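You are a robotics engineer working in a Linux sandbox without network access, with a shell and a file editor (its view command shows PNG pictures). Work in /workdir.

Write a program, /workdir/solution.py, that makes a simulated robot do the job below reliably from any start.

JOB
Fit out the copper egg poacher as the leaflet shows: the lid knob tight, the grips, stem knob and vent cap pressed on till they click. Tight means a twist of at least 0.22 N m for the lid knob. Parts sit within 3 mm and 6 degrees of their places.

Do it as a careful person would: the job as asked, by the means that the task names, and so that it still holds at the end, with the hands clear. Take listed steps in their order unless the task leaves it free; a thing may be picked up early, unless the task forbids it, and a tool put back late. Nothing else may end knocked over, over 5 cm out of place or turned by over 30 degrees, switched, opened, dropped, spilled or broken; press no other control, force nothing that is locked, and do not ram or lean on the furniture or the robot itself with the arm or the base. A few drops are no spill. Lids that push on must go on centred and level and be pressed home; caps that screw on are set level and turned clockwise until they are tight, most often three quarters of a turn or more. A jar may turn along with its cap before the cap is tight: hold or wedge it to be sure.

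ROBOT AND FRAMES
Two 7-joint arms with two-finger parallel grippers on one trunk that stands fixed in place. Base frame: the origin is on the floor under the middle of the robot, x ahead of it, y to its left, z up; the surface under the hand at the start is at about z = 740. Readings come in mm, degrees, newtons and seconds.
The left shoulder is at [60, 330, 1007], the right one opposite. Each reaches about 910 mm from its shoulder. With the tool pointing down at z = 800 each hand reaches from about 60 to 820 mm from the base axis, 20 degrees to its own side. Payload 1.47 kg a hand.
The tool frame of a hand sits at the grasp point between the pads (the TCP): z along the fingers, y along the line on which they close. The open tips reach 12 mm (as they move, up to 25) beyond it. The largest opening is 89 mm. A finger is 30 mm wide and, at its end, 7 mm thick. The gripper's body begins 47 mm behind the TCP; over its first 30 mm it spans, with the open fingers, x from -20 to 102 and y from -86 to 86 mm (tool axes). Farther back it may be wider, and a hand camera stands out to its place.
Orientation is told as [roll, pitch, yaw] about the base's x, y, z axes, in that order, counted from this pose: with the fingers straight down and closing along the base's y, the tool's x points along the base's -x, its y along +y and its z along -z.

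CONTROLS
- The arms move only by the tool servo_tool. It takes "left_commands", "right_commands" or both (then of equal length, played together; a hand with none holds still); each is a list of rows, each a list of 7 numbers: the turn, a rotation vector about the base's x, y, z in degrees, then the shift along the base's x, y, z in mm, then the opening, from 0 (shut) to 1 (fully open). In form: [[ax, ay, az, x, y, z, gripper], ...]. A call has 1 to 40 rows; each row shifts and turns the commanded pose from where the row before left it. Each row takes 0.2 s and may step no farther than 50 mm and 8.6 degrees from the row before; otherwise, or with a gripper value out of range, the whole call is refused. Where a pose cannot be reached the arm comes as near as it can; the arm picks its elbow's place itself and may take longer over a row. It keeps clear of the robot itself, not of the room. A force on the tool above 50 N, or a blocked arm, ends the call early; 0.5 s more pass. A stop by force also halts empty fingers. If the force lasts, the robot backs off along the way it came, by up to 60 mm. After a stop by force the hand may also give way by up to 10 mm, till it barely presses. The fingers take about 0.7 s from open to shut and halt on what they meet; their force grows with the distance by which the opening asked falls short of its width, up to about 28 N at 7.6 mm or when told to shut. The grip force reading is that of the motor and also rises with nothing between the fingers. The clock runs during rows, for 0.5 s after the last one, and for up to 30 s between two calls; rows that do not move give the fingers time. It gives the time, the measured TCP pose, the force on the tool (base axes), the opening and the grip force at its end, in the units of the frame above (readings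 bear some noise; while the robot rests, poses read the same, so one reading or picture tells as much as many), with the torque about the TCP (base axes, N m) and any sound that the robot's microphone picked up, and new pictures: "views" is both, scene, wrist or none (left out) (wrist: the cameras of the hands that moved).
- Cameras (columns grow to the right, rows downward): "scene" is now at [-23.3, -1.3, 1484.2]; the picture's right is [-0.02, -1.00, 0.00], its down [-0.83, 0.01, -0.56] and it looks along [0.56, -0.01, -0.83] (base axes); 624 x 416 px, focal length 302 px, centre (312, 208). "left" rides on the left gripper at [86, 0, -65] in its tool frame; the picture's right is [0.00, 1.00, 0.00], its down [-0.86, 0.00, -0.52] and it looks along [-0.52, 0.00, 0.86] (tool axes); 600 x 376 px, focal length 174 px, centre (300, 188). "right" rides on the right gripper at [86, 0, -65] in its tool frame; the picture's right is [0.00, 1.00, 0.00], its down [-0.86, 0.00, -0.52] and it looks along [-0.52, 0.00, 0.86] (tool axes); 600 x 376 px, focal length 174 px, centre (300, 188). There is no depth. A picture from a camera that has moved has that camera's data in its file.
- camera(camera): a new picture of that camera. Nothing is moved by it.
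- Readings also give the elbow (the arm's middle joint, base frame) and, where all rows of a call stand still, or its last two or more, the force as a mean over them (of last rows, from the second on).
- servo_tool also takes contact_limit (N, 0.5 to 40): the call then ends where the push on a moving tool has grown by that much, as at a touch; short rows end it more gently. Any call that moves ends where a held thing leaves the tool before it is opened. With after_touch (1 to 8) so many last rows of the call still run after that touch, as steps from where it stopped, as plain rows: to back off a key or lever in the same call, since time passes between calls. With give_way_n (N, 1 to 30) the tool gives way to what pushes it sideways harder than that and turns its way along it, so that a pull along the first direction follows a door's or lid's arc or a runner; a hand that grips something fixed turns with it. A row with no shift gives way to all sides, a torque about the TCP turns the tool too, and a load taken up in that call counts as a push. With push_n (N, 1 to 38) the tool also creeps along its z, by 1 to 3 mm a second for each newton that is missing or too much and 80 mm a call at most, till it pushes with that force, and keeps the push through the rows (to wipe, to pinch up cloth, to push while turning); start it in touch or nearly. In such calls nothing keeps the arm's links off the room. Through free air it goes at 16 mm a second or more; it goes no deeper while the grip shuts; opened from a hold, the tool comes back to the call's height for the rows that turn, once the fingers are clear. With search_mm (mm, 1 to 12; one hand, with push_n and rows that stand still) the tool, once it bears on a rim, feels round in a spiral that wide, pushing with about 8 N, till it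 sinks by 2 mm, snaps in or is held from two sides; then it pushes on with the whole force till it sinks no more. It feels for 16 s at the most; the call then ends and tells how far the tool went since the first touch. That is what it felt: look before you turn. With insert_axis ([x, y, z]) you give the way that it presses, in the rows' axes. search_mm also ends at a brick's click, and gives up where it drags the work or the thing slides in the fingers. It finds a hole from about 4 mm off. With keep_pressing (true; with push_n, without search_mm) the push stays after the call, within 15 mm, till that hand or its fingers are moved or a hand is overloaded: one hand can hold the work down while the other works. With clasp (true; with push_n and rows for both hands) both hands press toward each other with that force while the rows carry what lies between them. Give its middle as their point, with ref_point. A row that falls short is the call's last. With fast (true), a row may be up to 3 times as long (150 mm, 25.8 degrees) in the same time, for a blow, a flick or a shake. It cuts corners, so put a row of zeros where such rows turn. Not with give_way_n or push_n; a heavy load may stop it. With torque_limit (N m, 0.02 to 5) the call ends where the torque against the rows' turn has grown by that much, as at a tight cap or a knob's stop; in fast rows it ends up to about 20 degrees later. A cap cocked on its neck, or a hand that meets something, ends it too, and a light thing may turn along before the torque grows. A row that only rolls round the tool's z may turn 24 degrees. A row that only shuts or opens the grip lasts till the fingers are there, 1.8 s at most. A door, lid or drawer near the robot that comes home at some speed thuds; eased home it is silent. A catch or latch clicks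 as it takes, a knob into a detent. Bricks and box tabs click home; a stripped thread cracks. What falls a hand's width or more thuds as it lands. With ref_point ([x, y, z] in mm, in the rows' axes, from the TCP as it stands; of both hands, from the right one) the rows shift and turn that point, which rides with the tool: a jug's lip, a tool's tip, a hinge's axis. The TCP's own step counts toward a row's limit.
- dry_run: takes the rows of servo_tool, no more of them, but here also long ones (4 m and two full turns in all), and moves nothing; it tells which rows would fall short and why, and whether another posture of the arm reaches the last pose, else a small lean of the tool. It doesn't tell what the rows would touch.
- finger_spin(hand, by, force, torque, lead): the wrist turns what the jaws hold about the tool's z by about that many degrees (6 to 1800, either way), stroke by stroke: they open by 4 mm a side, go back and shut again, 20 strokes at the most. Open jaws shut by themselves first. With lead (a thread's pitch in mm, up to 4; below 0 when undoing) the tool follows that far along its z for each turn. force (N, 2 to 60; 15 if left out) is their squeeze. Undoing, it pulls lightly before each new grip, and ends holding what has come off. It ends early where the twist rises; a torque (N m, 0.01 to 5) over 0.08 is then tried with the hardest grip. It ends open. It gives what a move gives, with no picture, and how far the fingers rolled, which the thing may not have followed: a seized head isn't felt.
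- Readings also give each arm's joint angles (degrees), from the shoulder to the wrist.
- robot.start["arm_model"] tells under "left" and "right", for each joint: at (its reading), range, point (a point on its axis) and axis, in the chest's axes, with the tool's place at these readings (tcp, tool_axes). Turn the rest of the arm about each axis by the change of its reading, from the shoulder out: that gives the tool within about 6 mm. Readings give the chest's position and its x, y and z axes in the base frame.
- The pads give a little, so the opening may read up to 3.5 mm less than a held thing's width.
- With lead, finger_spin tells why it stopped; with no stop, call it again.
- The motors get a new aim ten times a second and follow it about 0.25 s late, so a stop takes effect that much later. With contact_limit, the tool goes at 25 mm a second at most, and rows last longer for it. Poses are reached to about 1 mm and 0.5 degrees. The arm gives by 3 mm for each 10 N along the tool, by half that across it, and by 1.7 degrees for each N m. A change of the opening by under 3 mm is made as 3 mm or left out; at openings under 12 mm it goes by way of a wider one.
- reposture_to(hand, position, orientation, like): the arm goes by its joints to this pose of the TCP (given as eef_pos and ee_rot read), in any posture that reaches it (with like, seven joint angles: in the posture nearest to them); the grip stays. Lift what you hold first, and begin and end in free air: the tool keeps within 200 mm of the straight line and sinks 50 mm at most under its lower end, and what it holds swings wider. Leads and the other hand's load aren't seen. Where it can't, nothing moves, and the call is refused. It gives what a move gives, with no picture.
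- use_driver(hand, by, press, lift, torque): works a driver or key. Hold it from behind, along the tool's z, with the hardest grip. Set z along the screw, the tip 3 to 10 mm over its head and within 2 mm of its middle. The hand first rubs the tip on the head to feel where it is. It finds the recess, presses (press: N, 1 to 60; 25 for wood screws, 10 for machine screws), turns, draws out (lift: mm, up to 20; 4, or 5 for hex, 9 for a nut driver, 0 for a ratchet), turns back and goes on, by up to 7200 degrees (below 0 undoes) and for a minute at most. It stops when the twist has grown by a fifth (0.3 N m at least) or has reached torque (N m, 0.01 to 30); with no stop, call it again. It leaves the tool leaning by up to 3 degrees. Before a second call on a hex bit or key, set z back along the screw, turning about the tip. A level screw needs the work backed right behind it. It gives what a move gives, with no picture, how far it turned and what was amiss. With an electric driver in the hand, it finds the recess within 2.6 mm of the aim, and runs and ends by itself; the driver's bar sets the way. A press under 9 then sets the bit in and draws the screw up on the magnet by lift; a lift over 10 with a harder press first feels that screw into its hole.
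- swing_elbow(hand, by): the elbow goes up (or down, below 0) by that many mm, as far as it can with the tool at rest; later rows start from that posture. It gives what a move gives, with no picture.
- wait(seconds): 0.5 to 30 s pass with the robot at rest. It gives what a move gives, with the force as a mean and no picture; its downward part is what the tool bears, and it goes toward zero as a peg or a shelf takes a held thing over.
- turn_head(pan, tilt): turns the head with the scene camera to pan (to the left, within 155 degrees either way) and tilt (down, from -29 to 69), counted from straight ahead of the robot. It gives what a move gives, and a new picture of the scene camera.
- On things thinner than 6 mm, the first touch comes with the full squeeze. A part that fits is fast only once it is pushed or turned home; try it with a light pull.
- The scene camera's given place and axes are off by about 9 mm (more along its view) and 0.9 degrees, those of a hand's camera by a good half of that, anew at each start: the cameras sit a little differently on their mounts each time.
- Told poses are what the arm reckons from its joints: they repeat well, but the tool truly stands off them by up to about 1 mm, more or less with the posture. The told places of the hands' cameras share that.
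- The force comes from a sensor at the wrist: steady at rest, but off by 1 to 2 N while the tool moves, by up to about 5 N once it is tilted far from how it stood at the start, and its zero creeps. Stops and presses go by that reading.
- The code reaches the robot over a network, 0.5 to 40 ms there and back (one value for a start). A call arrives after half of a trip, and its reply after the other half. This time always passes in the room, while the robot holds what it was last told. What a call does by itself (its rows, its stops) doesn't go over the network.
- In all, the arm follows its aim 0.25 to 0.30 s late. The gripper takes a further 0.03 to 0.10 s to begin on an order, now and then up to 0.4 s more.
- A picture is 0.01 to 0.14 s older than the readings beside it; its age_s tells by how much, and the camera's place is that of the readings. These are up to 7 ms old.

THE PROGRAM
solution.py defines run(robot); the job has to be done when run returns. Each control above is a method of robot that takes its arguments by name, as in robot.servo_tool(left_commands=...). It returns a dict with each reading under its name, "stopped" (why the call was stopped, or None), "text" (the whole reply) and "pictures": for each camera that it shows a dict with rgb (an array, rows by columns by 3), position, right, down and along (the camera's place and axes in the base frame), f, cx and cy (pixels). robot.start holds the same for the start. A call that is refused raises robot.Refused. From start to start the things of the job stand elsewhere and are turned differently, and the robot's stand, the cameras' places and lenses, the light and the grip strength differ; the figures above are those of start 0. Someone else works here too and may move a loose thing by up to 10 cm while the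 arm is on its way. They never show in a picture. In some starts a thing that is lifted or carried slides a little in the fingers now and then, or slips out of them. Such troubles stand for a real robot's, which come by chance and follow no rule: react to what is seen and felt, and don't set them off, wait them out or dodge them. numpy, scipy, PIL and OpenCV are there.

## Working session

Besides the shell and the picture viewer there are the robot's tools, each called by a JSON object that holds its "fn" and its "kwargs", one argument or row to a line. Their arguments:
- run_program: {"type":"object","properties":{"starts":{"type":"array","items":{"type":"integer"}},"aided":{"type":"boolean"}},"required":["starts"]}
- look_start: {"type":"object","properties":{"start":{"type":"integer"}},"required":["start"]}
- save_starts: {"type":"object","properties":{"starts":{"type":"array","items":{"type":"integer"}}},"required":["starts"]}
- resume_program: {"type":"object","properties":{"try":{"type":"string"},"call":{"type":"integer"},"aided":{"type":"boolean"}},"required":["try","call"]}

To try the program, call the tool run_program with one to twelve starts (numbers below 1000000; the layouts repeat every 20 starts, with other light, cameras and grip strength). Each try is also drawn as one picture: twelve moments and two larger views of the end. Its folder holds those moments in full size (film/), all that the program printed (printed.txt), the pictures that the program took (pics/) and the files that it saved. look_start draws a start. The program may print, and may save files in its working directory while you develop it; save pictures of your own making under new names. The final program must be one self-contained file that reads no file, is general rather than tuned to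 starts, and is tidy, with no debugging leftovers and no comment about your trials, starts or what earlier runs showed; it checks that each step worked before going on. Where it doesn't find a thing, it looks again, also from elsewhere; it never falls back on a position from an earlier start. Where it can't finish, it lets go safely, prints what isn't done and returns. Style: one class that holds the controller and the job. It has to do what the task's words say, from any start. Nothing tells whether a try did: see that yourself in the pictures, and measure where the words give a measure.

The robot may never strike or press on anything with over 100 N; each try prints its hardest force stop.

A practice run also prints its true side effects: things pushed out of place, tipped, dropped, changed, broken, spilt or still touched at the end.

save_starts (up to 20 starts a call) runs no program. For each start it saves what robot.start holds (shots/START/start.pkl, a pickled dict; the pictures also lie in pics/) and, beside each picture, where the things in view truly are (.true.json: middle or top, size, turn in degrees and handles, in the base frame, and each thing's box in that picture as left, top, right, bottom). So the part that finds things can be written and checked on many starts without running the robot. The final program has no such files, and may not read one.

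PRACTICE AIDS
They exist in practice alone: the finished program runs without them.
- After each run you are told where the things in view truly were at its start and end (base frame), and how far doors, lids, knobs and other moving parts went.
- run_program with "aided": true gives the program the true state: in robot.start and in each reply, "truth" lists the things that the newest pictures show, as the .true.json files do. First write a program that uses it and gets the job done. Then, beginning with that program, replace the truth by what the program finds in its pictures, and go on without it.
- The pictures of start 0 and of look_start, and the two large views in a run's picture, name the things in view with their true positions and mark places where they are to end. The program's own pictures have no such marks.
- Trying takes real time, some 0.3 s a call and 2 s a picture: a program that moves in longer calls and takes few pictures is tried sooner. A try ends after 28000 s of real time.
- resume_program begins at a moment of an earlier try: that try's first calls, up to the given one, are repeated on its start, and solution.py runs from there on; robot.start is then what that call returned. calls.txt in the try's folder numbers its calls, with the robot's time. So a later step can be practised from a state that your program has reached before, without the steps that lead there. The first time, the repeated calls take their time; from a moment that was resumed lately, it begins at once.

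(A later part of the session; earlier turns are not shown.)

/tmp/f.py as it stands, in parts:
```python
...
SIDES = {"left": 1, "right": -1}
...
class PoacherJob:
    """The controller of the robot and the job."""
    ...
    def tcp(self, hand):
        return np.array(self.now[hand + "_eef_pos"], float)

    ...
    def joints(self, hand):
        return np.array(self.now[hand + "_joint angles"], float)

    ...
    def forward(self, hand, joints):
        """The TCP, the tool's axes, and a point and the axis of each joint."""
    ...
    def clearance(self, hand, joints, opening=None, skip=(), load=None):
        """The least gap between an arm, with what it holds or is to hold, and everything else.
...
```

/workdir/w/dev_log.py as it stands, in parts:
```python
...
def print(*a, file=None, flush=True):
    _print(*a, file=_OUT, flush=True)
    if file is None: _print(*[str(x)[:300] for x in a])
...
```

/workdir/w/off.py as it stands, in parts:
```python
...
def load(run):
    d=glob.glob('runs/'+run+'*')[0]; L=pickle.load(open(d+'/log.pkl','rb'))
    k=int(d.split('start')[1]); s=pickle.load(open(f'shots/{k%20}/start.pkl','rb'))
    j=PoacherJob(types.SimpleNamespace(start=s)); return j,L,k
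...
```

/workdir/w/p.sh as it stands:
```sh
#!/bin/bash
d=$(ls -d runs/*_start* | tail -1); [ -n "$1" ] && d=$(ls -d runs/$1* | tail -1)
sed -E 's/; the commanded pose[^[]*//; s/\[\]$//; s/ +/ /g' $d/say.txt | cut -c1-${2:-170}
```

{"fn": "run_program", "kwargs": {
  "starts": [200,201,202,203,204,205,206,207,208,209]
}}

```text
start 200: the program ran to its end; ended at 880 s after 395 calls; force stops 0; side effects: none; picture: runs/053_start200/film.png
truly, at the start (base frame, mm): copper pan middle [486.0, -44.0, 773.0], turned -90.0 degrees; cup rack middle [617.0, 385.0, 752.0], turned 114.0 degrees; egg cup middle [386.0, 163.0, 761.0], turned 164.0 degrees; egg cup middle [457.0, 321.0, 761.0], turned -9.0 degrees; egg cup middle [347.0, 315.0, 761.0], turned -47.0 degrees; egg cup middle [548.0, 138.0, 761.0], turned -40.0 degrees; copper lid middle [522.0, -398.0, 762.0], turned -100.0 degrees; brass knob collar middle [522.0, -232.0, 744.0], turned -102.0 degrees; side grip middle [297.0, -28.0, 747.0], turned -169.0 degrees; side grip middle [341.0, -160.0, 747.0], turned 143.0 degrees; stem knob middle [366.0, -5.0, 747.0], turned -38.0 degrees; lid knob middle [357.0, -334.0, 753.0], turned -94.0 degrees; vent cap middle [451.0, -214.0, 747.0], turned 8.0 degrees; leaflet middle [720.0, -20.0, 873.0], turned -94.0 degrees
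truly, at the end (base frame, mm): copper pan middle [486.0, -43.0, 773.0], turned -90.0 degrees; cup rack middle [486.0, -43.0, 794.0], turned 89.0 degrees; egg cup middle [452.0, -9.0, 782.0], turned 133.0 degrees; egg cup middle [520.0, -77.0, 782.0], turned -45.0 degrees; egg cup middle [452.0, -77.0, 782.0], turned -137.0 degrees; egg cup middle [521.0, -8.0, 782.0], turned 45.0 degrees; copper lid middle [487.0, -43.0, 822.0], turned -90.0 degrees; brass knob collar middle [486.0, -43.0, 828.0], turned -74.0 degrees; side grip middle [486.0, 69.0, 802.0], turned -90.0 degrees; side grip middle [485.0, -155.0, 802.0], turned 89.0 degrees; stem knob middle [486.0, -43.0, 805.0], turned -39.0 degrees; lid knob middle [487.0, -43.0, 846.0], turned -79.0 degrees; stitched buffing mop middle [430.0, -790.0, 1111.0], turned -150.0 degrees
the poacher is fitted out
cpu 93

start 201: the program ran to its end; ended at 864 s after 399 calls; force stops 0; side effects: none; picture: runs/053_start201/film.png
truly, at the start (base frame, mm): copper pan middle [565.0, -20.0, 773.0], turned -90.0 degrees; cup rack middle [637.0, 254.0, 752.0], turned -73.0 degrees; egg cup middle [397.0, 173.0, 761.0], turned -19.0 degrees; egg cup middle [406.0, 290.0, 761.0], turned 7.0 degrees; egg cup middle [560.0, 486.0, 761.0], turned 110.0 degrees; egg cup middle [489.0, 159.0, 761.0], turned 77.0 degrees; copper lid middle [551.0, -304.0, 762.0], turned -94.0 degrees; brass knob collar middle [377.0, -245.0, 744.0], turned 5.0 degrees; side grip middle [393.0, 42.0, 747.0], turned -43.0 degrees; side grip middle [707.0, 47.0, 747.0], turned -148.0 degrees; stem knob middle [587.0, 386.0, 747.0], turned -85.0 degrees; lid knob middle [402.0, -367.0, 753.0], turned -140.0 degrees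; vent cap middle [402.0, -105.0, 747.0], turned 154.0 degrees
truly, at the end (base frame, mm): copper pan middle [564.0, -19.0, 773.0], turned -89.0 degrees; cup rack middle [565.0, -19.0, 794.0], turned -90.0 degrees; egg cup middle [531.0, -53.0, 782.0], turned -134.0 degrees; egg cup middle [599.0, -52.0, 782.0], turned -44.0 degrees; egg cup middle [531.0, 15.0, 782.0], turned 135.0 degrees; egg cup middle [598.0, 16.0, 782.0], turned 45.0 degrees; copper lid middle [564.0, -20.0, 822.0], turned -88.0 degrees; brass knob collar middle [565.0, -19.0, 828.0], turned 37.0 degrees; side grip middle [565.0, -131.0, 802.0], turned -90.0 degrees; side grip middle [563.0, 93.0, 802.0], turned -89.0 degrees; stem knob middle [565.0, -19.0, 805.0], turned -115.0 degrees; lid knob middle [564.0, -20.0, 846.0], turned -125.0 degrees; vent cap middle [566.0, -62.0, 831.0], turned 156.0 degrees
the poacher is fitted out
cpu 88

start 202: the program ran to its end; ended at 1122 s after 526 calls; force stops 0; side effects: none; picture: runs/053_start202/film.png
truly, at the start (base frame, mm): copper pan middle [464.0, 161.0, 773.0], turned -172.0 degrees; cup rack middle [443.0, 402.0, 752.0], turned -43.0 degrees; egg cup middle [272.0, 352.0, 761.0], turned -7.0 degrees; egg cup middle [243.0, 597.0, 761.0], turned -10.0 degrees; egg cup middle [487.0, 574.0, 761.0], turned 124.0 degrees; egg cup middle [259.0, 434.0, 761.0], turned 177.0 degrees; copper lid middle [484.0, -169.0, 762.0], turned -91.0 degrees; brass knob collar middle [305.0, -155.0, 744.0], turned -53.0 degrees; side grip middle [255.0, 171.0, 747.0], turned 115.0 degrees; side grip middle [318.0, -33.0, 747.0], turned 73.0 degrees; stem knob middle [319.0, 549.0, 747.0], turned 62.0 degrees; lid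 knob middle [289.0, -266.0, 753.0], turned -157.0 degrees; vent cap middle [217.0, -203.0, 747.0], turned -28.0 degrees; leaflet middle [744.0, 179.0, 873.0], turned -96.0 degrees
truly, at the end (base frame, mm): copper pan middle [470.0, 163.0, 773.0], turned -174.0 degrees; copper lid middle [471.0, 163.0, 822.0], turned -175.0 degrees; brass knob collar middle [471.0, 162.0, 828.0], turned -47.0 degrees; side grip middle [359.0, 152.0, 802.0], turned -174.0 degrees; side grip middle [581.0, 174.0, 802.0], turned -174.0 degrees; lid knob middle [471.0, 163.0, 846.0], turned -137.0 degrees; vent cap middle [430.0, 159.0, 831.0], turned 37.0 degrees; stitched buffing mop middle [380.0, -640.0, 1111.0], turned -150.0 degrees
setback: the side grip doesn't go in
setback: the left hand missed the egg cup
the poacher is fitted out
cpu 114

start 203: the program ran to its end; ended at 2 s after 1 calls; force stops 0; side effects: none; picture: runs/053_start203/film.png
truly, at the start (base frame, mm): copper pan middle [475.0, 31.0, 773.0], turned -169.0 degrees; cup rack middle [531.0, 399.0, 752.0], turned 78.0 degrees; egg cup middle [490.0, 555.0, 761.0], turned -37.0 degrees; egg cup middle [309.0, 297.0, 761.0], turned 13.0 degrees; egg cup middle [291.0, 403.0, 761.0], turned 97.0 degrees; egg cup middle [384.0, 212.0, 761.0], turned 23.0 degrees; copper lid middle [495.0, -298.0, 762.0], turned 50.0 degrees; brass knob collar middle [316.0, -270.0, 744.0], turned 96.0 degrees; side grip middle [295.0, 84.0, 747.0], turned -28.0 degrees; side grip middle [285.0, -12.0, 747.0], turned -173.0 degrees; stem knob middle [376.0, 324.0, 747.0], turned 152.0 degrees; lid knob middle [298.0, -349.0, 753.0], turned -95.0 degrees; vent cap middle [588.0, -141.0,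 747.0], turned 58.0 degrees
truly, at the end (base frame, mm): copper pan middle [475.0, 31.0, 773.0], turned -169.0 degrees; cup rack middle [531.0, 399.0, 752.0], turned 78.0 degrees; egg cup middle [490.0, 555.0, 761.0], turned -37.0 degrees; egg cup middle [309.0, 297.0, 761.0], turned 13.0 degrees; egg cup middle [291.0, 403.0, 761.0], turned 97.0 degrees; egg cup middle [384.0, 212.0, 761.0], turned 23.0 degrees; copper lid middle [495.0, -298.0, 762.0], turned 50.0 degrees; brass knob collar middle [316.0, -270.0, 744.0], turned 96.0 degrees; side grip middle [295.0, 84.0, 747.0], turned -28.0 degrees; side grip middle [285.0, -12.0, 747.0], turned -173.0 degrees; stem knob middle [376.0, 324.0, 747.0], turned 152.0 degrees; lid knob middle [298.0, -349.0, 753.0], turned -95.0 degrees; vent cap middle [588.0, -141.0, 747.0], turned 58.0 degrees
setback: there is no clear way for the right hand
setback: there is no clear way for the right hand
setback: there is no clear way for the right hand
setback: there is no clear way for the right hand
setback: there is no clear way for the right hand
setback: there is no clear way for the right hand
setback: there is no clear way for the right hand
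setback: there is no clear way for the right hand
while clearing the hands: there is no clear way for the right hand
not fitted: 2 x side grip, 1 x rack, 1 x stem knob, 4 x egg cup, 1 x lid, 1 x collar, 1 x lid knob, 1 x vent cap
cpu 9

start 204: the program ran to its end; ended at 1107 s after 511 calls; force stops 0; side effects: none; picture: runs/053_start204/film.png
truly, at the start (base frame, mm): copper pan middle [438.0, 90.0, 773.0], turned -83.0 degrees; cup rack middle [504.0, 347.0, 752.0], turned 78.0 degrees; egg cup middle [260.0, 481.0, 761.0], turned -19.0 degrees; egg cup middle [250.0, 394.0, 761.0], turned -7.0 degrees; egg cup middle [305.0, 578.0, 761.0], turned 100.0 degrees; egg cup middle [354.0, 333.0, 761.0], turned 104.0 degrees; copper lid middle [468.0, -185.0, 762.0], turned 158.0 degrees; brass knob collar middle [289.0, -150.0, 744.0], turned -89.0 degrees; side grip middle [252.0, 257.0, 747.0], turned -164.0 degrees; side grip middle [272.0, 154.0, 747.0], turned 165.0 degrees; stem knob middle [321.0, 263.0, 747.0], turned 117.0 degrees; lid knob middle [317.0, -377.0, 753.0], turned 93.0 degrees; vent cap middle [224.0, -232.0, 747.0], turned 39.0 degrees; leaflet middle [727.0, 92.0, 873.0], turned -88.0 degrees
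truly, at the end (base frame, mm): copper pan middle [438.0, 89.0, 773.0], turned -82.0 degrees; copper lid middle [439.0, 89.0, 822.0], turned -82.0 degrees; brass knob collar middle [439.0, 89.0, 828.0], turned -82.0 degrees; side grip middle [453.0, -21.0, 802.0], turned 97.0 degrees; side grip middle [422.0, 200.0, 802.0], turned -82.0 degrees; lid knob middle [439.0, 89.0, 846.0], turned 152.0 degrees; vent cap middle [444.0, 47.0, 831.0], turned 112.0 degrees
setback: the vent cap slipped out of the left hand
the poacher is fitted out
cpu 119

start 205: the program ran to its end; ended at 1139 s after 526 calls; force stops 0; side effects: none; picture: runs/053_start205/film.png
truly, at the start (base frame, mm): copper pan middle [415.0, -70.0, 773.0], turned -90.0 degrees; cup rack middle [498.0, 192.0, 752.0], turned 22.0 degrees; egg cup middle [256.0, -44.0, 761.0], turned -72.0 degrees; egg cup middle [503.0, 381.0, 761.0], turned 89.0 degrees; egg cup middle [290.0, 401.0, 761.0], turned 76.0 degrees; egg cup middle [297.0, 189.0, 761.0], turned -18.0 degrees; copper lid middle [397.0, -391.0, 762.0], turned -4.0 degrees; brass knob collar middle [240.0, -260.0, 744.0], turned 77.0 degrees; side grip middle [574.0, -59.0, 747.0], turned -97.0 degrees; side grip middle [571.0, -195.0, 747.0], turned 43.0 degrees; stem knob middle [333.0, 258.0, 747.0], turned -3.0 degrees; lid knob middle [240.0, -443.0, 753.0], turned 115.0 degrees; vent cap middle [339.0, -267.0, 747.0], turned 177.0 degrees; leaflet middle [737.0, -125.0, 873.0], turned -92.0 degrees
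truly, at the end (base frame, mm): copper pan middle [414.0, -69.0, 773.0], turned -91.0 degrees; copper lid middle [415.0, -69.0, 822.0], turned -91.0 degrees; brass knob collar middle [414.0, -69.0, 828.0], turned 105.0 degrees; side grip middle [415.0, 43.0, 802.0], turned -89.0 degrees; side grip middle [412.0, -181.0, 802.0], turned 88.0 degrees; lid knob middle [415.0, -69.0, 846.0], turned 159.0 degrees; vent cap middle [414.0, -111.0, 831.0], turned -155.0 degrees
setback: the lid slid in the right hand
setback: the lid slipped out of the right hand
the poacher is fitted out
cpu 131

start 206: the program ran to its end; ended at 1317 s after 626 calls; force stops 0; side effects: none; picture: runs/053_start206/film.png
truly, at the start (base frame, mm): copper pan middle [487.0, 40.0, 773.0], turned 84.0 degrees; cup rack middle [665.0, 324.0, 752.0], turned -178.0 degrees; egg cup middle [422.0, 279.0, 761.0], turned -145.0 degrees; egg cup middle [403.0, 374.0, 761.0], turned -65.0 degrees; egg cup middle [315.0, 306.0, 761.0], turned -1.0 degrees; egg cup middle [319.0, 173.0, 761.0], turned 120.0 degrees; copper lid middle [505.0, -270.0, 762.0], turned -10.0 degrees; brass knob collar middle [290.0, -225.0, 744.0], turned -129.0 degrees; side grip middle [331.0, 51.0, 747.0], turned 151.0 degrees; side grip middle [285.0, -112.0, 747.0], turned -60.0 degrees; stem knob middle [334.0, 463.0, 747.0], turned -106.0 degrees; lid knob middle [339.0, -319.0, 753.0], turned 54.0 degrees; vent cap middle [284.0, -442.0, 747.0], turned 107.0 degrees; leaflet middle [744.0, -67.0, 873.0], turned -90.0 degrees
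truly, at the end (base frame, mm): copper pan middle [480.0, 39.0, 773.0], turned 83.0 degrees; cup rack middle [479.0, 38.0, 794.0], turned 173.0 degrees; egg cup middle [442.0, 9.0, 782.0], turned -143.0 degrees; egg cup middle [518.0, 68.0, 782.0], turned 40.0 degrees; egg cup middle [509.0, 0.0, 782.0], turned -51.0 degrees; egg cup middle [450.0, 76.0, 782.0], turned 128.0 degrees; copper lid middle [480.0, 39.0, 822.0], turned -96.0 degrees; brass knob collar middle [480.0, 39.0, 828.0], turned -106.0 degrees; side grip middle [494.0, 150.0, 802.0], turned -96.0 degrees; side grip middle [466.0, -72.0, 802.0], turned -98.0 degrees; stem knob middle [479.0, 38.0, 805.0], turned -173.0 degrees; lid knob middle [480.0, 39.0, 846.0], turned 93.0 degrees; vent cap middle [476.0, -3.0, 831.0], turned 160.0 degrees
setback: the side grip doesn't go in
setback: the left hand missed the side grip
setback: the side grip doesn't go in
the poacher is fitted out
cpu 119

start 207: the program ran to its end; ended at 1128 s after 522 calls; force stops 0; side effects: none; picture: runs/053_start207/film.png
truly, at the start (base frame, mm): copper pan middle [517.0, -90.0, 773.0], turned -90.0 degrees; cup rack middle [720.0, 253.0, 752.0], turned -94.0 degrees; egg cup middle [398.0, 162.0, 761.0], turned -11.0 degrees; egg cup middle [356.0, 9.0, 761.0], turned 86.0 degrees; egg cup middle [499.0, 444.0, 761.0], turned 128.0 degrees; egg cup middle [678.0, -38.0, 761.0], turned 5.0 degrees; copper lid middle [598.0, -362.0, 762.0], turned 91.0 degrees; brass knob collar middle [399.0, -453.0, 744.0], turned 112.0 degrees; side grip middle [537.0, 179.0, 747.0], turned -49.0 degrees; side grip middle [505.0, 94.0, 747.0], turned -120.0 degrees; stem knob middle [606.0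, 102.0, 747.0], turned -43.0 degrees; lid knob middle [330.0, -290.0, 753.0], turned 174.0 degrees; vent cap middle [345.0, -381.0, 747.0], turned -166.0 degrees; leaflet middle [836.0, -112.0, 873.0], turned -86.0 degrees
truly, at the end (base frame, mm): copper pan middle [517.0, -90.0, 773.0], turned -89.0 degrees; cup rack middle [516.0, -91.0, 794.0], turned -89.0 degrees; egg cup middle [551.0, -125.0, 782.0], turned -45.0 degrees; egg cup middle [549.0, -56.0, 782.0], turned 45.0 degrees; egg cup middle [482.0, -58.0, 782.0], turned 136.0 degrees; egg cup middle [483.0, -125.0, 782.0], turned -135.0 degrees; copper lid middle [518.0, -89.0, 822.0], turned -89.0 degrees; brass knob collar middle [519.0, -90.0, 828.0], turned 171.0 degrees; side grip middle [515.0, 22.0, 802.0], turned -89.0 degrees; side grip middle [519.0, -202.0, 802.0], turned -90.0 degrees; stem knob middle [516.0, -91.0, 805.0], turned -43.0 degrees; lid knob middle [518.0, -89.0, 846.0], turned -172.0 degrees; vent cap middle [519.0, -131.0, 831.0], turned -136.0 degrees
setback: the egg cup slipped out of the right hand
setback: the lid slid in the right hand
the poacher is fitted out
cpu 134

start 208: the program ran to its end; ended at 972 s after 441 calls; force stops 0; side effects: none; picture: runs/053_start208/film.png
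truly, at the start (base frame, mm): copper pan middle [410.0, -32.0, 773.0], turned -90.0 degrees; cup rack middle [510.0, 211.0, 752.0], turned -85.0 degrees; egg cup middle [330.0, 258.0, 761.0], turned -53.0 degrees; egg cup middle [441.0, 438.0, 761.0], turned -145.0 degrees; egg cup middle [313.0, 355.0, 761.0], turned -81.0 degrees; egg cup middle [260.0, 148.0, 761.0], turned 39.0 degrees; copper lid middle [525.0, -339.0, 762.0], turned 73.0 degrees; brass knob collar middle [249.0, 20.0, 744.0], turned -74.0 degrees; side grip middle [555.0, 7.0, 747.0], turned 94.0 degrees; side grip middle [240.0, -49.0, 747.0], turned -99.0 degrees; stem knob middle [221.0, 287.0, 747.0], turned -139.0 degrees; lid knob middle [341.0, -355.0, 753.0], turned -125.0 degrees; vent cap middle [277.0, -205.0, 747.0], turned -174.0 degrees; leaflet middle [734.0, 14.0, 873.0], turned -95.0 degrees
truly, at the end (base frame, mm): copper pan middle [409.0, -28.0, 773.0], turned -91.0 degrees; cup rack middle [410.0, -28.0, 794.0], turned -92.0 degrees; egg cup middle [443.0, -63.0, 782.0], turned -47.0 degrees; egg cup middle [377.0, 8.0, 782.0], turned 135.0 degrees; egg cup middle [375.0, -60.0, 782.0], turned -133.0 degrees; egg cup middle [446.0, 5.0, 782.0], turned 41.0 degrees; copper lid middle [409.0, -28.0, 822.0], turned -91.0 degrees; brass knob collar middle [409.0, -28.0, 828.0], turned -106.0 degrees; side grip middle [412.0, 84.0, 802.0], turned 90.0 degrees; side grip middle [407.0, -140.0, 802.0], turned -92.0 degrees; stem knob middle [410.0, -28.0, 805.0], turned -170.0 degrees; lid knob middle [409.0, -28.0, 846.0], turned -82.0 degrees; vent cap middle [409.0, -70.0, 831.0], turned -175.0 degrees
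the poacher is fitted out
cpu 93

start 209: the program ran to its end; ended at 1304 s after 609 calls; force stops 0; side effects: none; picture: runs/053_start209/film.png
truly, at the start (base frame, mm): copper pan middle [720.0, 99.0, 773.0], turned 178.0 degrees; cup rack middle [710.0, 318.0, 752.0], turned -79.0 degrees; egg cup middle [501.0, 421.0, 761.0], turned 89.0 degrees; egg cup middle [524.0, 275.0, 761.0], turned 87.0 degrees; egg cup middle [501.0, 515.0, 761.0], turned -22.0 degrees; egg cup middle [519.0, 154.0, 761.0], turned 56.0 degrees; copper lid middle [715.0, -225.0, 762.0], turned 70.0 degrees; brass knob collar middle [476.0, -153.0, 744.0], turned 2.0 degrees; side grip middle [522.0, 72.0, 747.0], turned 85.0 degrees; side grip middle [509.0, -99.0, 747.0], turned 98.0 degrees; stem knob middle [741.0, 459.0, 747.0], turned -4.0 degrees; lid knob middle [550.0, -424.0, 753.0], turned -51.0 degrees; vent cap middle [565.0, -349.0, 747.0], turned -27.0 degrees
truly, at the end (base frame, mm): copper pan middle [620.0, 21.0, 773.0], turned -94.0 degrees; copper lid middle [620.0, 21.0, 822.0], turned -95.0 degrees; brass knob collar middle [621.0, 22.0, 828.0], turned 26.0 degrees; side grip middle [613.0, -91.0, 802.0], turned 86.0 degrees; side grip middle [627.0, 132.0, 802.0], turned -93.0 degrees; lid knob middle [620.0, 21.0, 846.0], turned -2.0 degrees; vent cap middle [617.0, -21.0, 831.0], turned -1.0 degrees; stitched buffing mop middle [630.0, -690.0, 1111.0], turned -150.0 degrees
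setback: the side grip slipped out of the left hand
setback: the egg cup slipped out of the left hand
setback: the lid knob slipped out of the right hand
the poacher is fitted out
cpu 131
```

```bash
cd /workdir; w/p.sh 053_start202 200 | head -40; echo; w/p.sh 053_start206 200 | head -70; grep -h PECKS runs/053*/say.txt
```

```text
 0 #0 == side grip call 0
 57 #15 survey side(254,172,116) rack(442,403,47) egg(272,352,351) egg(487,575,126) egg(258,435,178) pan(464,162,8) egg(243,598,350) stem(319,551,0) collar(304,-154,-1) vent(217,-203,6) side(318,-33,7
 57 #15 == side grip call 33 lost side grip
 57 #15 == side grip call 33
 73 #17 poacher [463.64 161.67 740. 7.71] d [ 0.03 -0.6 0. -0.31] 0.73
 89 #19 took side grip left [318.41 -32.07 740. 73.3 ] yaw 73 lean 0 0 off [ 0.53 0. 24.3 ] w 55.9
 133 #20 SEARCH [ 1.7 1.3 -0.4] [-2.8 1.7 7.5] None 
 151 #20 SEARCH [ 2.6 1.6 -0.1] [-3.5 1.3 8.4] None 
 152 #20 PECKS 10 side grip [ 4.88 2.23 10.3 ]
setback: the side grip doesn't go in
 152 #20 == side grip call 67
 162 #20 set down [320. -25. 740. 73.3] yaw 73 pitch 0
 162 #20 == side grip call 72 lost side grip
 172 #22 poacher [468.83 162.48 740. 6.32] d [ 5.19 0.82 0. -1.39] 0.93
 172 #22 == side grip call 78 lost side grip
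 184 #26 leads side grip [334. -30. 746. 0.38] [304. -24. 746. 0.24] [394. 120. 746. 0.21] [496.83 82.48 752. 0.2 ]
 202 #32 identify side grip [334. -30. 746.] [320. -25. 740. 73. -1. 0.] tilt 1 sc 0.95 
 202 #32 == side grip call 98
 211 #34 poacher [468.35 161.8 740. 6.22] d [-0.48 -0.68 0. -0.1 ] 0.75
 228 #36 took side grip left [254.55 171.14 740. 115.14] yaw 115 lean 0 0 off [-0.04 0. 24.7 ] w 55.9
 238 #37 in [ 0.35 -0.08 1.5 ] F [ 0.2 -0.2 -0.2] j3 12
 242 #37 pressed [357.7 149. 819. ] y-173.7 F[-5.2 1.4 14.4] T0.03 w55.9
 253 #39 poacher [469.14 162.25 740. 6.6 ] d [0.79 0.45 0. 0.38] 0.75
 253 #39 == side grip call 123
 263 #41 poacher [468.85 163.25 740. 6.46] d [-0.28 1. 0. -0.14] 0.71
 280 #43 took side grip left [319.87 -24.58 740. 73.06] yaw 73 lean 0 0 off [ 0.47 -0. 24.8 ] w 55.9
 291 #44 in [ 0.63 -0.29 1.4 ] F [0. 0.2 0.3] j3 -24
 295 #44 pressed [582.7 175.3 817.3] y-174.0 F[-2.2 0.9 15.6] T-0.04 w55.9
 306 #46 poacher [469.57 164.08 740. 5.75] d [ 0.72 0.83 0. -0.7 ] 0.72
 306 #46 == rack call 148
 314 #48 poacher [469.45 163.89 740. 5.98] d [-0.12 -0.19 0. 0.22] 0.88
 333 #50 took rack left [442.17 403.03 740. 46.89] yaw 180 lean 0 0 off [-0.23 0. 29.9 ] w 12.8
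 343 #51 in [0.78 0.26 0.1 ] F [ 0.2 0. -0.3] j3 13
 354 #53 poacher [469.78 163.96 740. 5.98] d [0.33 0.07 0. 0. ] 0.80
 354 #53 sits rack [0.5 0.4 0. 0.1] 0.91 true 
 354 #53 == stem knob call 170
 365 #55 poacher [469.78 163.94 740. 5.92] d [ 0. -0.01 0. -0.06] 0.77
 365 #55 sits rack [0.5 0.4 0. 0.2] 0.90 true 
 384 #57 took stem knob left [318.22 550.63 740. 0. ] yaw 180 lean 0 0 off [-0.28 0. 27.1 ] w 19.6
 394 #58 in [0.5 0.13 1.3 ] F [0.3 0.1 0.5] j3 28

 0 #0 == side grip call 0
 60 #15 survey side(331,51,151) egg(319,173,117) egg(422,279,216) pan(487,41,84) rack(666,325,2) egg(404,375,295) egg(315,307,352) stem(334,464,0) side(285,-112,120) collar(290,-225,-2) lid(339,-319,0
 60 #15 == side grip call 33 lost side grip
 60 #15 == side grip call 33
 79 #17 poacher [487.07 39.78 740. 83.8 ] d [ 0.01 -1.05 0. 0.08] 0.78
 97 #19 took side grip right [ 285.01 -112.16 740. 119.71] yaw 300 lean 0 0 off [-0.13 -0. 24.3 ] w 56.1
 105 #20 in [0.11 0.14 1.5 ] F [ 0.3 0.2 -0.2] j3 -4
 111 #20 pressed [476.4 -71.1 818.3] y-96.0 F[-7.3 -4.1 19.9] T0.14 w56.1
 122 #22 poacher [486.64 40.67 740. 84.71] d [-0.43 0.89 0. 0.91] 0.78
 122 #22 == side grip call 59
 131 #24 poacher [486.95 40.54 740. 84.98] d [ 0.31 -0.13 0. 0.27] 0.82
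 149 #26 took side grip right [330.71 50.9 740. 151.65] yaw 332 lean 0 0 off [-0.5 0. 24.7] w 56.1
 194 #27 SEARCH [ 1.8 0.6 -0.4] [-2.5 -1.9 8.8] None 
 212 #27 SEARCH [ 0.1 0. -0.1] [-1.2 0. 6.3] None 
 213 #27 PECKS 10 side grip [ 1.5 -0.5 4.9]
setback: the side grip doesn't go in
 213 #27 == side grip call 93
 223 #27 set down [305. 50. 740. 151.65] yaw 332 pitch 0
 223 #27 == side grip call 98 lost side grip
 233 #29 poacher [485.82 39.88 740. 84.36] d [-1.13 -0.65 0. -0.62] 0.86
 233 #29 == side grip call 104 lost side grip
 248 #33 leads side grip [316. 60. 746. 0.28] [298. 36. 746. 0.25] [322. 348. 746. 0.18] [448. 312. 746. 0.17]
 260 #39 identify side grip [316. 60. 746.] [305. 50. 740. -28. -1. -1.] tilt 1 sc 0.98 
 260 #39 == side grip call 126
 274 #41 poacher [485.87 40.49 740. 84.46] d [0.04 0.61 0. 0.1 ] 0.87
 293 #43 MISS [304.41 50.44 763.58] yaw 332 lean 0 0 width 56.2 last ('short by', array([0.19, 0.26, 0.92]), 'w', 0.0)
setback: the left hand missed the side grip
 293 #43 == side grip call 141 lost side grip
 300 #45 poacher [485.68 39.92 740. 84.39] d [-0.19 -0.58 0. -0.08] 0.86
 300 #45 == side grip call 147 lost side grip
 314 #49 leads side grip [286. 102. 746. 0.25] [268. 72. 746. 0.23] [322. 348. 746. 0.18] [435.68 -22.08 746. 0.18]
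 331 #55 identify side grip [286. 102. 746.] [274. 90. 740. -26. -1. -1.] tilt 2 sc 0.99 
 331 #55 == side grip call 168
 346 #57 poacher [485.88 40.59 740. 84.43] d [0.19 0.67 0. 0.04] 0.85
 367 #59 took side grip left [273.39 91.05 740. 154.21] yaw 154 lean 0 0 off [ 0.06 -0. 24.6 ] w 56.1
 394 #60 ! stopped in row 3 (left hand): it sank and bears again, or is held from two sides[] [493.1, 151.8, 823.7]
 398 #60 SEARCH [-3.7 -1.3 -7. ] [0. 0.4 0.6] stopped in row 3 (left hand): it sank and bears again, or is held from two sides['stopped in row 3 (left hand): it sank and bears again, or is held from t
 417 #60 SEARCH [ 1.6 -1.9 0. ] [0.6 4.4 6.1] None 
 418 #60 PECKS 10 side grip [-2.44 -2.41 4.4 ]
setback: the side grip doesn't go in
 418 #60 == side grip call 203
 431 #60 set down [290. 65. 740. 154.21] yaw 154 pitch 0
 431 #60 == side grip call 208 lost side grip
 441 #62 poacher [481.16 39.07 740. 84.15] d [-4.72 -1.53 0. -0.28] 0.89
 441 #62 == side grip call 214 lost side grip
 455 #66 leads side grip [298. 78. 746. 0.26] [286. 48. 746. 0.24] [328. 342. 746. 0.18] [334. 198. 746. 0.18]
 472 #72 identify side grip [298. 78. 746.] [289. 63. 740. -26. -1. -1.] tilt 2 sc 0.99 
 472 #72 == side grip call 235
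 489 #74 poacher [481.27 39.55 740. 84.23] d [0.12 0.49 0. 0.09] 0.87
 506 #76 took side grip left [289.2 63.83 740. 154.09] yaw 334 lean 0 0 off [-0.07 -0. 24.2 ] w 56.1
 530 #77 PECKS 6 side grip [-1.42 -1.22 0.4 ]
 530 #77 in [-1.42 -1.22 1.2 ] F [0.5 0.6 0.2] j3 3
 535 #77 pressed [492.9 150. 818.1] y83.9 F[-5.3 3.3 19.4] T-0.07 w56.1
 546 #79 poacher [479.4 39.52 740. 82.97] d [-1.88 -0.04 0. -1.26] 0.78
 546 #79 == rack call 272
 554 #81 poacher [479.43 39.45 740. 82.92] d [ 0.04 -0.06 0. -0.05] 0.80
 571 #83 took rack left [664.92 324.4 740. 2.06] yaw 180 lean 0 0 off [ 0.12 0. 30.2 ] w 12.9
 582 #84 in [ 0.48 -0.07 -0.2 ] F [0.5 0.4 0.4] j3 10
 593 #86 poacher [479.45 39.46 740. 82.92] d [0.02 0. 0. 0. ] 0.80
 593 #86 sits rack [ 0.8 -0.4 0. -0.3] 0.92 true 
 593 #86 == stem knob call 294
 602 #88 poacher [479.35 39.56 740. 82.85] d [-0.11 0.1 0. -0.07] 0.83
 602 #88 sits rack [ 0.8 -0.4 0. -0.2] 0.93 true 
 621 #90 took stem knob left [334.18 464.34 740. 0. ] yaw 210 lean 0 0 off [-0.05 0. 26.5 ] w 20.1
 633 #91 PECKS 2 stem knob [0.53 0.04 0.4 ]
 633 #91 in [0.53 0.04 1.5 ] F [0.4 0.9 0.5] j3 23
 634 #91 pressed [480.6 39.4 824.5] y142.6 F[-3.5 2.2 11.1] T0.04 w20.1
 644 #93 poacher [479.41 39.47 740. 82.86] d [ 0.06 -0.09 0. 0.02] 0.86
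 644 #93 OFF out of true rack [ 0.7 -1.3 0. -0.1] 0.91 true 
 657 #97 OFF out of true rack [ 0.8 -1.4 0. -0.1] 0.90 true 
  175 #27     PECKS 5 side grip [-0.8  -0.41  0.3 ]
  152 #20     PECKS 10 side grip [ 4.88  2.23 10.3 ]
 1106 #152     PECKS 8 vent cap [-0.97  0.39 -0.4 ]
  170 #27     PECKS 4 side grip [-0.25  1.    0.6 ]
  234 #34     PECKS 3 rack [0.85 0.94 0.2 ]
  293 #41     PECKS 4 stem knob [-0.43  1.15  0.4 ]
  300 #43     PECKS 4 stem knob [-0.58  1.12  0.1 ]
 1121 #151     PECKS 5 vent cap [-0.71  0.27 -0.7 ]
  213 #27     PECKS 10 side grip [ 1.5 -0.5  4.9]
  418 #60     PECKS 10 side grip [-2.44 -2.41  4.4 ]
  530 #77     PECKS 6 side grip [-1.42 -1.22  0.4 ]
  633 #91     PECKS 2 stem knob [0.53 0.04 0.4 ]
  170 #27     PECKS 2 side grip [ 0.72 -0.11  0.8 ]
  921 #140     PECKS 5 lid knob [-0.69 -0.75 -0.2 ]
  675 #93     PECKS 5 collar [-1.6   0.45  0.  ]
  527 #69     PECKS 3 stem knob [0.57 0.63 0.2 ]
 1287 #173     PECKS 4 vent cap [-0.48  0.95 -0.3 ]
```

{"fn": "save_starts", "kwargs": {
  "starts": [203]
}}

```text
shots/203: start.pkl, pics/000_scene.true.json, pics/000_right.true.json, pics/000_left.true.json
```

View /workdir/runs/053_start203/film.png

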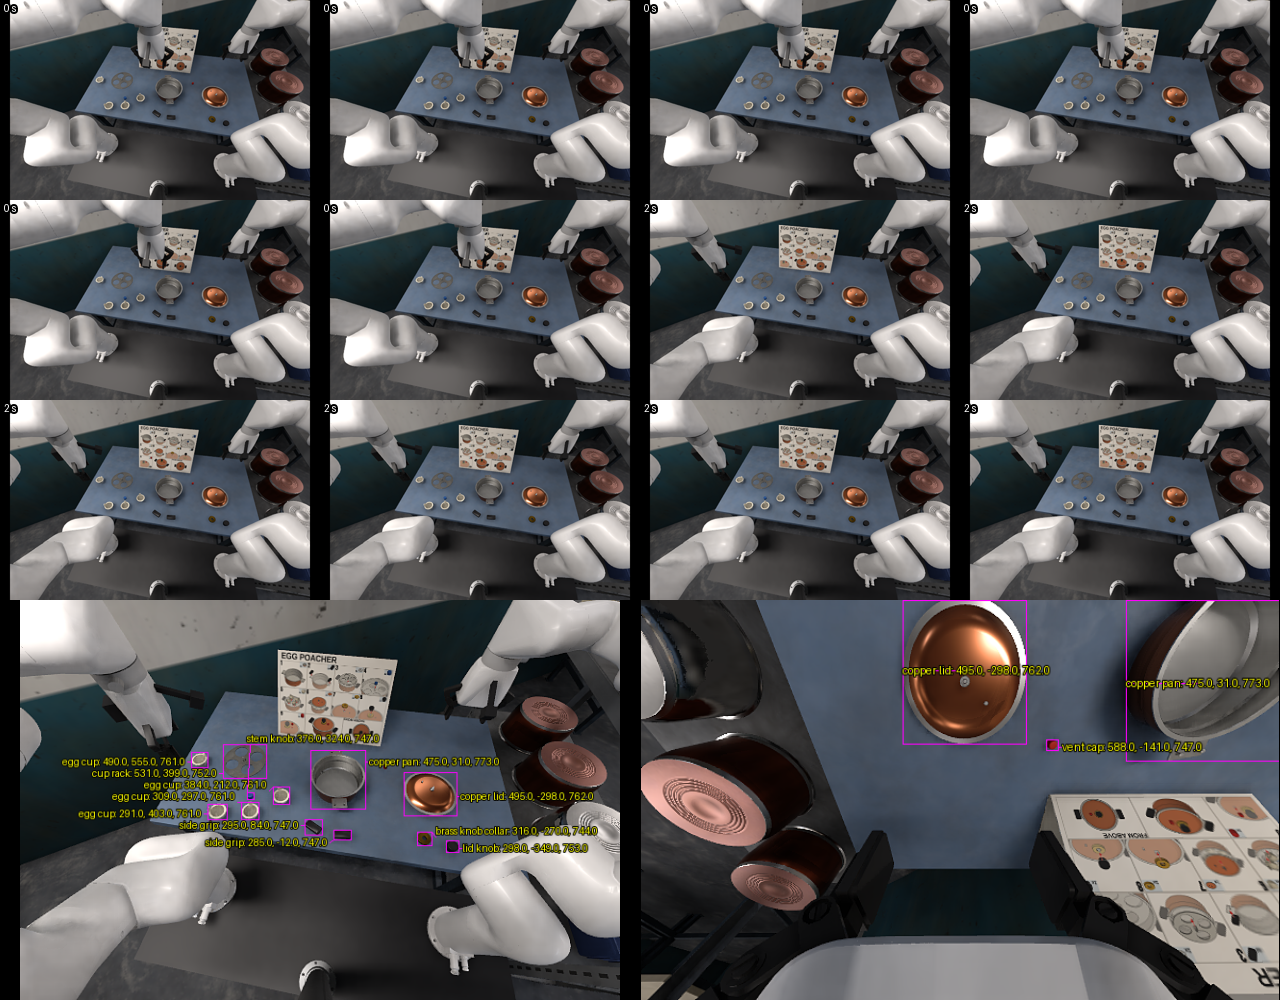

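```bash
cd /workdir; cat > /tmp/t.py <<'E'
import pickle,glob,numpy as np
np.set_printoptions(suppress=True,precision=1,linewidth=200)
src=''.join(open(f).read() for f in sorted(glob.glob('src/[0-9]*.py')))
exec(src)
class R:
    Refused=KeyError
    def __init__(s,st): s.start=st
for n in sorted(map(int,[p.split('/')[1] for p in glob.glob('shots/*/start.pkl')])):
    st=pickle.load(open(f'shots/{n}/start.pkl','rb'))
    j=PoacherJob(R(st))
    print(n,*[f"{h[0]} {j.tcp(h)} {j.joints(h)}" for h in SIDES])
st=pickle.load(open('shots/203/start.pkl','rb'))
j=PoacherJob(R(st))
j.now=dict(st); j.now['left_joint angles']=j.parking['left']
h='right'; a,b=j.joints(h),j.parking[h]
print(b, j.forward(h,b)[0])
for s in np.linspace(0,1,11):
    q=a+s*(b-a); print(s.round(1),j.forward(h,q)[0], j.clearance(h,q))
E
python3 /tmp/t.py
```

```text
0 l [ 538.3   74.9 1105.1] [  10.7   15.    21.4   76.4   -5.4   89.5 -148.4] r [ 393.4 -244.  1073.3] [  75.7  -40.4  -42.6  123.   -26.1   89.1 -138.9]
1 l [ 415.3  205.  1040.5] [  38.2  -20.8  -15.9  124.7   -5.7   75.4 -155.2] r [ 464.1 -205.4  997.5] [  95.4  -31.2  -65.8  121.2  -29.4   74.6 -138.6]
2 l [ 432.3  275.6 1005.1] [  69.3  -33.   -50.1  128.8  -25.6   75.3 -148.8] r [ 461.1  -40.  1025.2] [  23.7    3.2   12.5  103.6   -0.7   73.2 -143.6]
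3 l [ 367.1  136.6 1093.4] [  61.2  -24.5  -22.5  117.8   -9.2   85.  -138.6] r [ 429.4 -172.7 1005.1] [  82.4  -24.6  -51.2  124.8  -19.9   72.3 -139.8]
4 l [ 389.9  249.3 1100.3] [  83.7  -45.1  -44.   118.2  -29.8   96.7 -134.4] r [ 447.7 -117.3 1028.7] [  37.1   -7.1   -7.8  114.5   -1.    72.6 -150.4]
5 l [ 389.6   30.  1086. ] [  37.2   -6.3    4.8  104.3    0.5   82.  -138.2] r [ 357.1 -293.8 1104.8] [  56.2  -42.8  -30.7  123.8  -20.4   94.4 -149. ]
6 l [ 442.1  136.3 1064.2] [  56.2  -11.3  -26.5  111.7   -5.    78.3 -148.6] r [ 481.1 -291.1 1004.8] [  74.3  -23.1  -60.2  120.8  -21.    72.3 -157.1]
7 l [ 389.1   36.8 1086.7] [  33.1   -7.4    8.   105.2    1.    82.  -139.2] r [ 382.8 -366.  1075. ] [-57.3 -39.6  35.3 125.9  21.5  88.2 150.7]
8 l [ 440.2  143.3 1032.1] [  40.3  -11.   -12.9  117.6   -2.5   73.1 -151.6] r [ 416.9 -200.9 1054.9] [  80.6  -31.9  -47.   121.   -23.    82.6 -138.7]
9 l [ 439.3  146.4 1038.7] [  40.3  -11.5  -13.1  117.    -2.7   74.2 -151.8] r [ 409.5 -215.8 1045.9] [  78.7  -35.1  -46.3  124.2  -24.9   82.5 -138.4]
10 l [ 384.1   74.3 1061.4] [  46.6  -12.8   -7.3  114.8   -1.7   78.1 -140.4] r [ 360.  -291.1 1084.3] [  71.7  -51.   -38.6  126.2  -29.2   96.7 -138.8]
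11 l [ 462.5   25.6 1029.4] [  25.     5.1   12.7  100.7   -1.2   74.3 -141.8] r [ 408.3 -339.1 1050.1] [  60.5  -40.8  -44.8  126.2  -27.5   85.8 -154.3]
12 l [ 369.8  129.  1075.2] [  60.9  -23.4  -22.6  120.1   -8.5   81.7 -138.4] r [ 413.7 -264.7 1060.2] [  87.5  -48.8  -51.2  121.5  -35.9   93.3 -134.2]
13 l [ 435.   158.  1024.7] [  39.7  -13.   -13.6  120.8   -3.2   72.  -152.6] r [ 407.6 -219.6 1053.8] [  78.1  -35.6  -45.5  123.3  -24.7   84.  -138.6]
14 l [ 406.5  221.2 1032.6] [  37.4  -23.6  -16.6  128.1   -6.8   74.6 -156.1] r [ 424.2 -184.9 1065.5] [  56.6  -19.9  -29.2  117.9   -9.7   79.7 -149.3]
15 l [ 424.2  185.5 1081.2] [  38.5  -17.4  -14.2  115.3   -4.2   81.6 -154.4] r [ 416.1 -202.8 1028.4] [  79.7  -32.3  -48.1  125.3  -23.9   78.5 -138.6]
16 l [ 383.4  258.5 1068.9] [  34.3  -30.2  -16.5  126.9   -8.3   82.4 -159. ] r [ 433.7 -161.1 1064.5] [  85.4  -23.2  -50.3  114.3  -17.9   81.5 -139.7]
17 l [ 435.   157.4 1043.5] [  39.9  -13.3  -13.6  117.9   -3.2   75.1 -152.5] r [ 413.2 -207.7 1060. ] [  79.7  -33.3  -46.1  121.1  -23.5   83.7 -138.9]
18 l [ 439.2  146.3 1061.7] [  41.9  -11.6  -14.4  113.3   -2.9   78.  -151.5] r [ 397.1 -237.9 1053.5] [  75.6  -39.4  -43.8  125.6  -26.3   85.5 -138.7]
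19 l [ 399.3  233.7 1046.4] [  81.8  -42.5  -47.3  125.9  -30.    86.4 -135.1] r [ 380.   -94.9 1096.6] [  46.3  -15.8   -8.4  111.8   -2.3   83.8 -141.5]
203 l [ 376.2  107.3 1091.5] [  60.4  -18.9  -20.7  114.2   -6.7   83.7 -138.2] r [ 588.8 -303.5 1007.1] [ -61.1   36.6   84.5   95.7  -36.8   82.  -152.2]
[-16.3 -44.9   0.  135.8   0.   89.1 -76.3] [ 299.9 -400.2 1076.9]
0.0 [ 588.9 -303.9 1007.2] 359.4780577768083
0.1 [ 560.9 -308.8  980.4] 329.3547033108762
0.2 [ 532.6 -324.   967.9] 301.4972941736036
0.3 [ 504.3 -344.3  968.8] 276.9919581333877
0.4 [ 475.7 -365.   980.3] 256.32142830126026
0.5 [ 446.2 -383.   998.7] 239.77292855387873
0.6 [ 415.8 -396.7 1020. ] 227.36920727599778
0.7 [ 384.7 -405.2 1040.4] 201.60367503156732
0.8 [ 354.2 -408.4 1057.4] 175.76279420396176
0.9 [ 325.5 -406.7 1069.6] 153.36570014462984
1.0 [ 299.9 -400.2 1076.9] 129.11213472268958
```

{"fn": "save_starts", "kwargs": {
  "starts": [1000,1001,1002,1003,1004,1005,1006,1007,1008,1009,1010,1011,1012,1013,1014,1015,1016,1017,1018,1019]
}}

```text
shots/1000: start.pkl, pics/000_scene.true.json, pics/000_right.true.json, pics/000_left.true.json
shots/1001: start.pkl, pics/000_scene.true.json, pics/000_right.true.json, pics/000_left.true.json
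shots/1002: start.pkl, pics/000_scene.true.json, pics/000_right.true.json, pics/000_left.true.json
shots/1003: start.pkl, pics/000_scene.true.json, pics/000_right.true.json, pics/000_left.true.json
shots/1004: start.pkl, pics/000_scene.true.json, pics/000_right.true.json, pics/000_left.true.json
shots/1005: start.pkl, pics/000_scene.true.json, pics/000_right.true.json, pics/000_left.true.json
shots/1006: start.pkl, pics/000_scene.true.json, pics/000_right.true.json, pics/000_left.true.json
shots/1007: start.pkl, pics/000_scene.true.json, pics/000_right.true.json, pics/000_left.true.json
shots/1008: start.pkl, pics/000_scene.true.json, pics/000_right.true.json, pics/000_left.true.json
shots/1009: start.pkl, pics/000_scene.true.json, pics/000_right.true.json, pics/000_left.true.json
shots/1010: start.pkl, pics/000_scene.true.json, pics/000_right.true.json, pics/000_left.true.json
shots/1011: start.pkl, pics/000_scene.true.json, pics/000_right.true.json, pics/000_left.true.json
shots/1012: start.pkl, pics/000_scene.true.json, pics/000_right.true.json, pics/000_left.true.json
shots/1013: start.pkl, pics/000_scene.true.json, pics/000_right.true.json, pics/000_left.true.json
shots/1014: start.pkl, pics/000_scene.true.json, pics/000_right.true.json, pics/000_left.true.json
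shots/1015: start.pkl, pics/000_scene.true.json, pics/000_right.true.json, pics/000_left.true.json
shots/1016: start.pkl, pics/000_scene.true.json, pics/000_right.true.json, pics/000_left.true.json
shots/1017: start.pkl, pics/000_scene.true.json, pics/000_right.true.json, pics/000_left.true.json
shots/1018: start.pkl, pics/000_scene.true.json, pics/000_right.true.json, pics/000_left.true.json
shots/1019: start.pkl, pics/000_scene.true.json, pics/000_right.true.json, pics/000_left.true.json
```

{"fn": "save_starts", "kwargs": {
  "starts": [1020,1021,1022,1023,1024,1025,1026,1027,1028,1029,1030,1031,1032,1033,1034,1035,1036,1037,1038,1039]
}}

```text
shots/1020: start.pkl, pics/000_scene.true.json, pics/000_right.true.json, pics/000_left.true.json
shots/1021: start.pkl, pics/000_scene.true.json, pics/000_right.true.json, pics/000_left.true.json
shots/1022: start.pkl, pics/000_scene.true.json, pics/000_right.true.json, pics/000_left.true.json
shots/1023: start.pkl, pics/000_scene.true.json, pics/000_right.true.json, pics/000_left.true.json
shots/1024: start.pkl, pics/000_scene.true.json, pics/000_right.true.json, pics/000_left.true.json
shots/1025: start.pkl, pics/000_scene.true.json, pics/000_right.true.json, pics/000_left.true.json
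shots/1026: start.pkl, pics/000_scene.true.json, pics/000_right.true.json, pics/000_left.true.json
shots/1027: start.pkl, pics/000_scene.true.json, pics/000_right.true.json, pics/000_left.true.json
shots/1028: start.pkl, pics/000_scene.true.json, pics/000_right.true.json, pics/000_left.true.json
shots/1029: start.pkl, pics/000_scene.true.json, pics/000_right.true.json, pics/000_left.true.json
shots/1030: start.pkl, pics/000_scene.true.json, pics/000_right.true.json, pics/000_left.true.json
shots/1031: start.pkl, pics/000_scene.true.json, pics/000_right.true.json, pics/000_left.true.json
shots/1032: start.pkl, pics/000_scene.true.json, pics/000_right.true.json, pics/000_left.true.json
shots/1033: start.pkl, pics/000_scene.true.json, pics/000_right.true.json, pics/000_left.true.json
shots/1034: start.pkl, pics/000_scene.true.json, pics/000_right.true.json, pics/000_left.true.json
shots/1035: start.pkl, pics/000_scene.true.json, pics/000_right.true.json, pics/000_left.true.json
shots/1036: start.pkl, pics/000_scene.true.json, pics/000_right.true.json, pics/000_left.true.json
shots/1037: start.pkl, pics/000_scene.true.json, pics/000_right.true.json, pics/000_left.true.json
shots/1038: start.pkl, pics/000_scene.true.json, pics/000_right.true.json, pics/000_left.true.json
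shots/1039: start.pkl, pics/000_scene.true.json, pics/000_right.true.json, pics/000_left.true.json
```

{"fn": "save_starts", "kwargs": {
  "starts": [1040,1041,1042,1043,1044,1045,1046,1047,1048,1049,1050,1051,1052,1053,1054,1055,1056,1057,1058,1059]
}}

```text
shots/1040: start.pkl, pics/000_scene.true.json, pics/000_right.true.json, pics/000_left.true.json
shots/1041: start.pkl, pics/000_scene.true.json, pics/000_right.true.json, pics/000_left.true.json
shots/1042: start.pkl, pics/000_scene.true.json, pics/000_right.true.json, pics/000_left.true.json
shots/1043: start.pkl, pics/000_scene.true.json, pics/000_right.true.json, pics/000_left.true.json
shots/1044: start.pkl, pics/000_scene.true.json, pics/000_right.true.json, pics/000_left.true.json
shots/1045: start.pkl, pics/000_scene.true.json, pics/000_right.true.json, pics/000_left.true.json
shots/1046: start.pkl, pics/000_scene.true.json, pics/000_right.true.json, pics/000_left.true.json
shots/1047: start.pkl, pics/000_scene.true.json, pics/000_right.true.json, pics/000_left.true.json
shots/1048: start.pkl, pics/000_scene.true.json, pics/000_right.true.json, pics/000_left.true.json
shots/1049: start.pkl, pics/000_scene.true.json, pics/000_right.true.json, pics/000_left.true.json
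shots/1050: start.pkl, pics/000_scene.true.json, pics/000_right.true.json, pics/000_left.true.json
shots/1051: start.pkl, pics/000_scene.true.json, pics/000_right.true.json, pics/000_left.true.json
shots/1052: start.pkl, pics/000_scene.true.json, pics/000_right.true.json, pics/000_left.true.json
shots/1053: start.pkl, pics/000_scene.true.json, pics/000_right.true.json, pics/000_left.true.json
shots/1054: start.pkl, pics/000_scene.true.json, pics/000_right.true.json, pics/000_left.true.json
shots/1055: start.pkl, pics/000_scene.true.json, pics/000_right.true.json, pics/000_left.true.json
shots/1056: start.pkl, pics/000_scene.true.json, pics/000_right.true.json, pics/000_left.true.json
shots/1057: start.pkl, pics/000_scene.true.json, pics/000_right.true.json, pics/000_left.true.json
shots/1058: start.pkl, pics/000_scene.true.json, pics/000_right.true.json, pics/000_left.true.json
shots/1059: start.pkl, pics/000_scene.true.json, pics/000_right.true.json, pics/000_left.true.json
```

{"fn": "save_starts", "kwargs": {
  "starts": [1060,1061,1062,1063,1064,1065,1066,1067,1068,1069,1070,1071,1072,1073,1074,1075,1076,1077,1078,1079]
}}

```text
shots/1060: start.pkl, pics/000_scene.true.json, pics/000_right.true.json, pics/000_left.true.json
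shots/1061: start.pkl, pics/000_scene.true.json, pics/000_right.true.json, pics/000_left.true.json
shots/1062: start.pkl, pics/000_scene.true.json, pics/000_right.true.json, pics/000_left.true.json
shots/1063: start.pkl, pics/000_scene.true.json, pics/000_right.true.json, pics/000_left.true.json
shots/1064: start.pkl, pics/000_scene.true.json, pics/000_right.true.json, pics/000_left.true.json
shots/1065: start.pkl, pics/000_scene.true.json, pics/000_right.true.json, pics/000_left.true.json
shots/1066: start.pkl, pics/000_scene.true.json, pics/000_right.true.json, pics/000_left.true.json
shots/1067: start.pkl, pics/000_scene.true.json, pics/000_right.true.json, pics/000_left.true.json
shots/1068: start.pkl, pics/000_scene.true.json, pics/000_right.true.json, pics/000_left.true.json
shots/1069: start.pkl, pics/000_scene.true.json, pics/000_right.true.json, pics/000_left.true.json
shots/1070: start.pkl, pics/000_scene.true.json, pics/000_right.true.json, pics/000_left.true.json
shots/1071: start.pkl, pics/000_scene.true.json, pics/000_right.true.json, pics/000_left.true.json
shots/1072: start.pkl, pics/000_scene.true.json, pics/000_right.true.json, pics/000_left.true.json
shots/1073: start.pkl, pics/000_scene.true.json, pics/000_right.true.json, pics/000_left.true.json
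shots/1074: start.pkl, pics/000_scene.true.json, pics/000_right.true.json, pics/000_left.true.json
shots/1075: start.pkl, pics/000_scene.true.json, pics/000_right.true.json, pics/000_left.true.json
shots/1076: start.pkl, pics/000_scene.true.json, pics/000_right.true.json, pics/000_left.true.json
shots/1077: start.pkl, pics/000_scene.true.json, pics/000_right.true.json, pics/000_left.true.json
shots/1078: start.pkl, pics/000_scene.true.json, pics/000_right.true.json, pics/000_left.true.json
shots/1079: start.pkl, pics/000_scene.true.json, pics/000_right.true.json, pics/000_left.true.json
```

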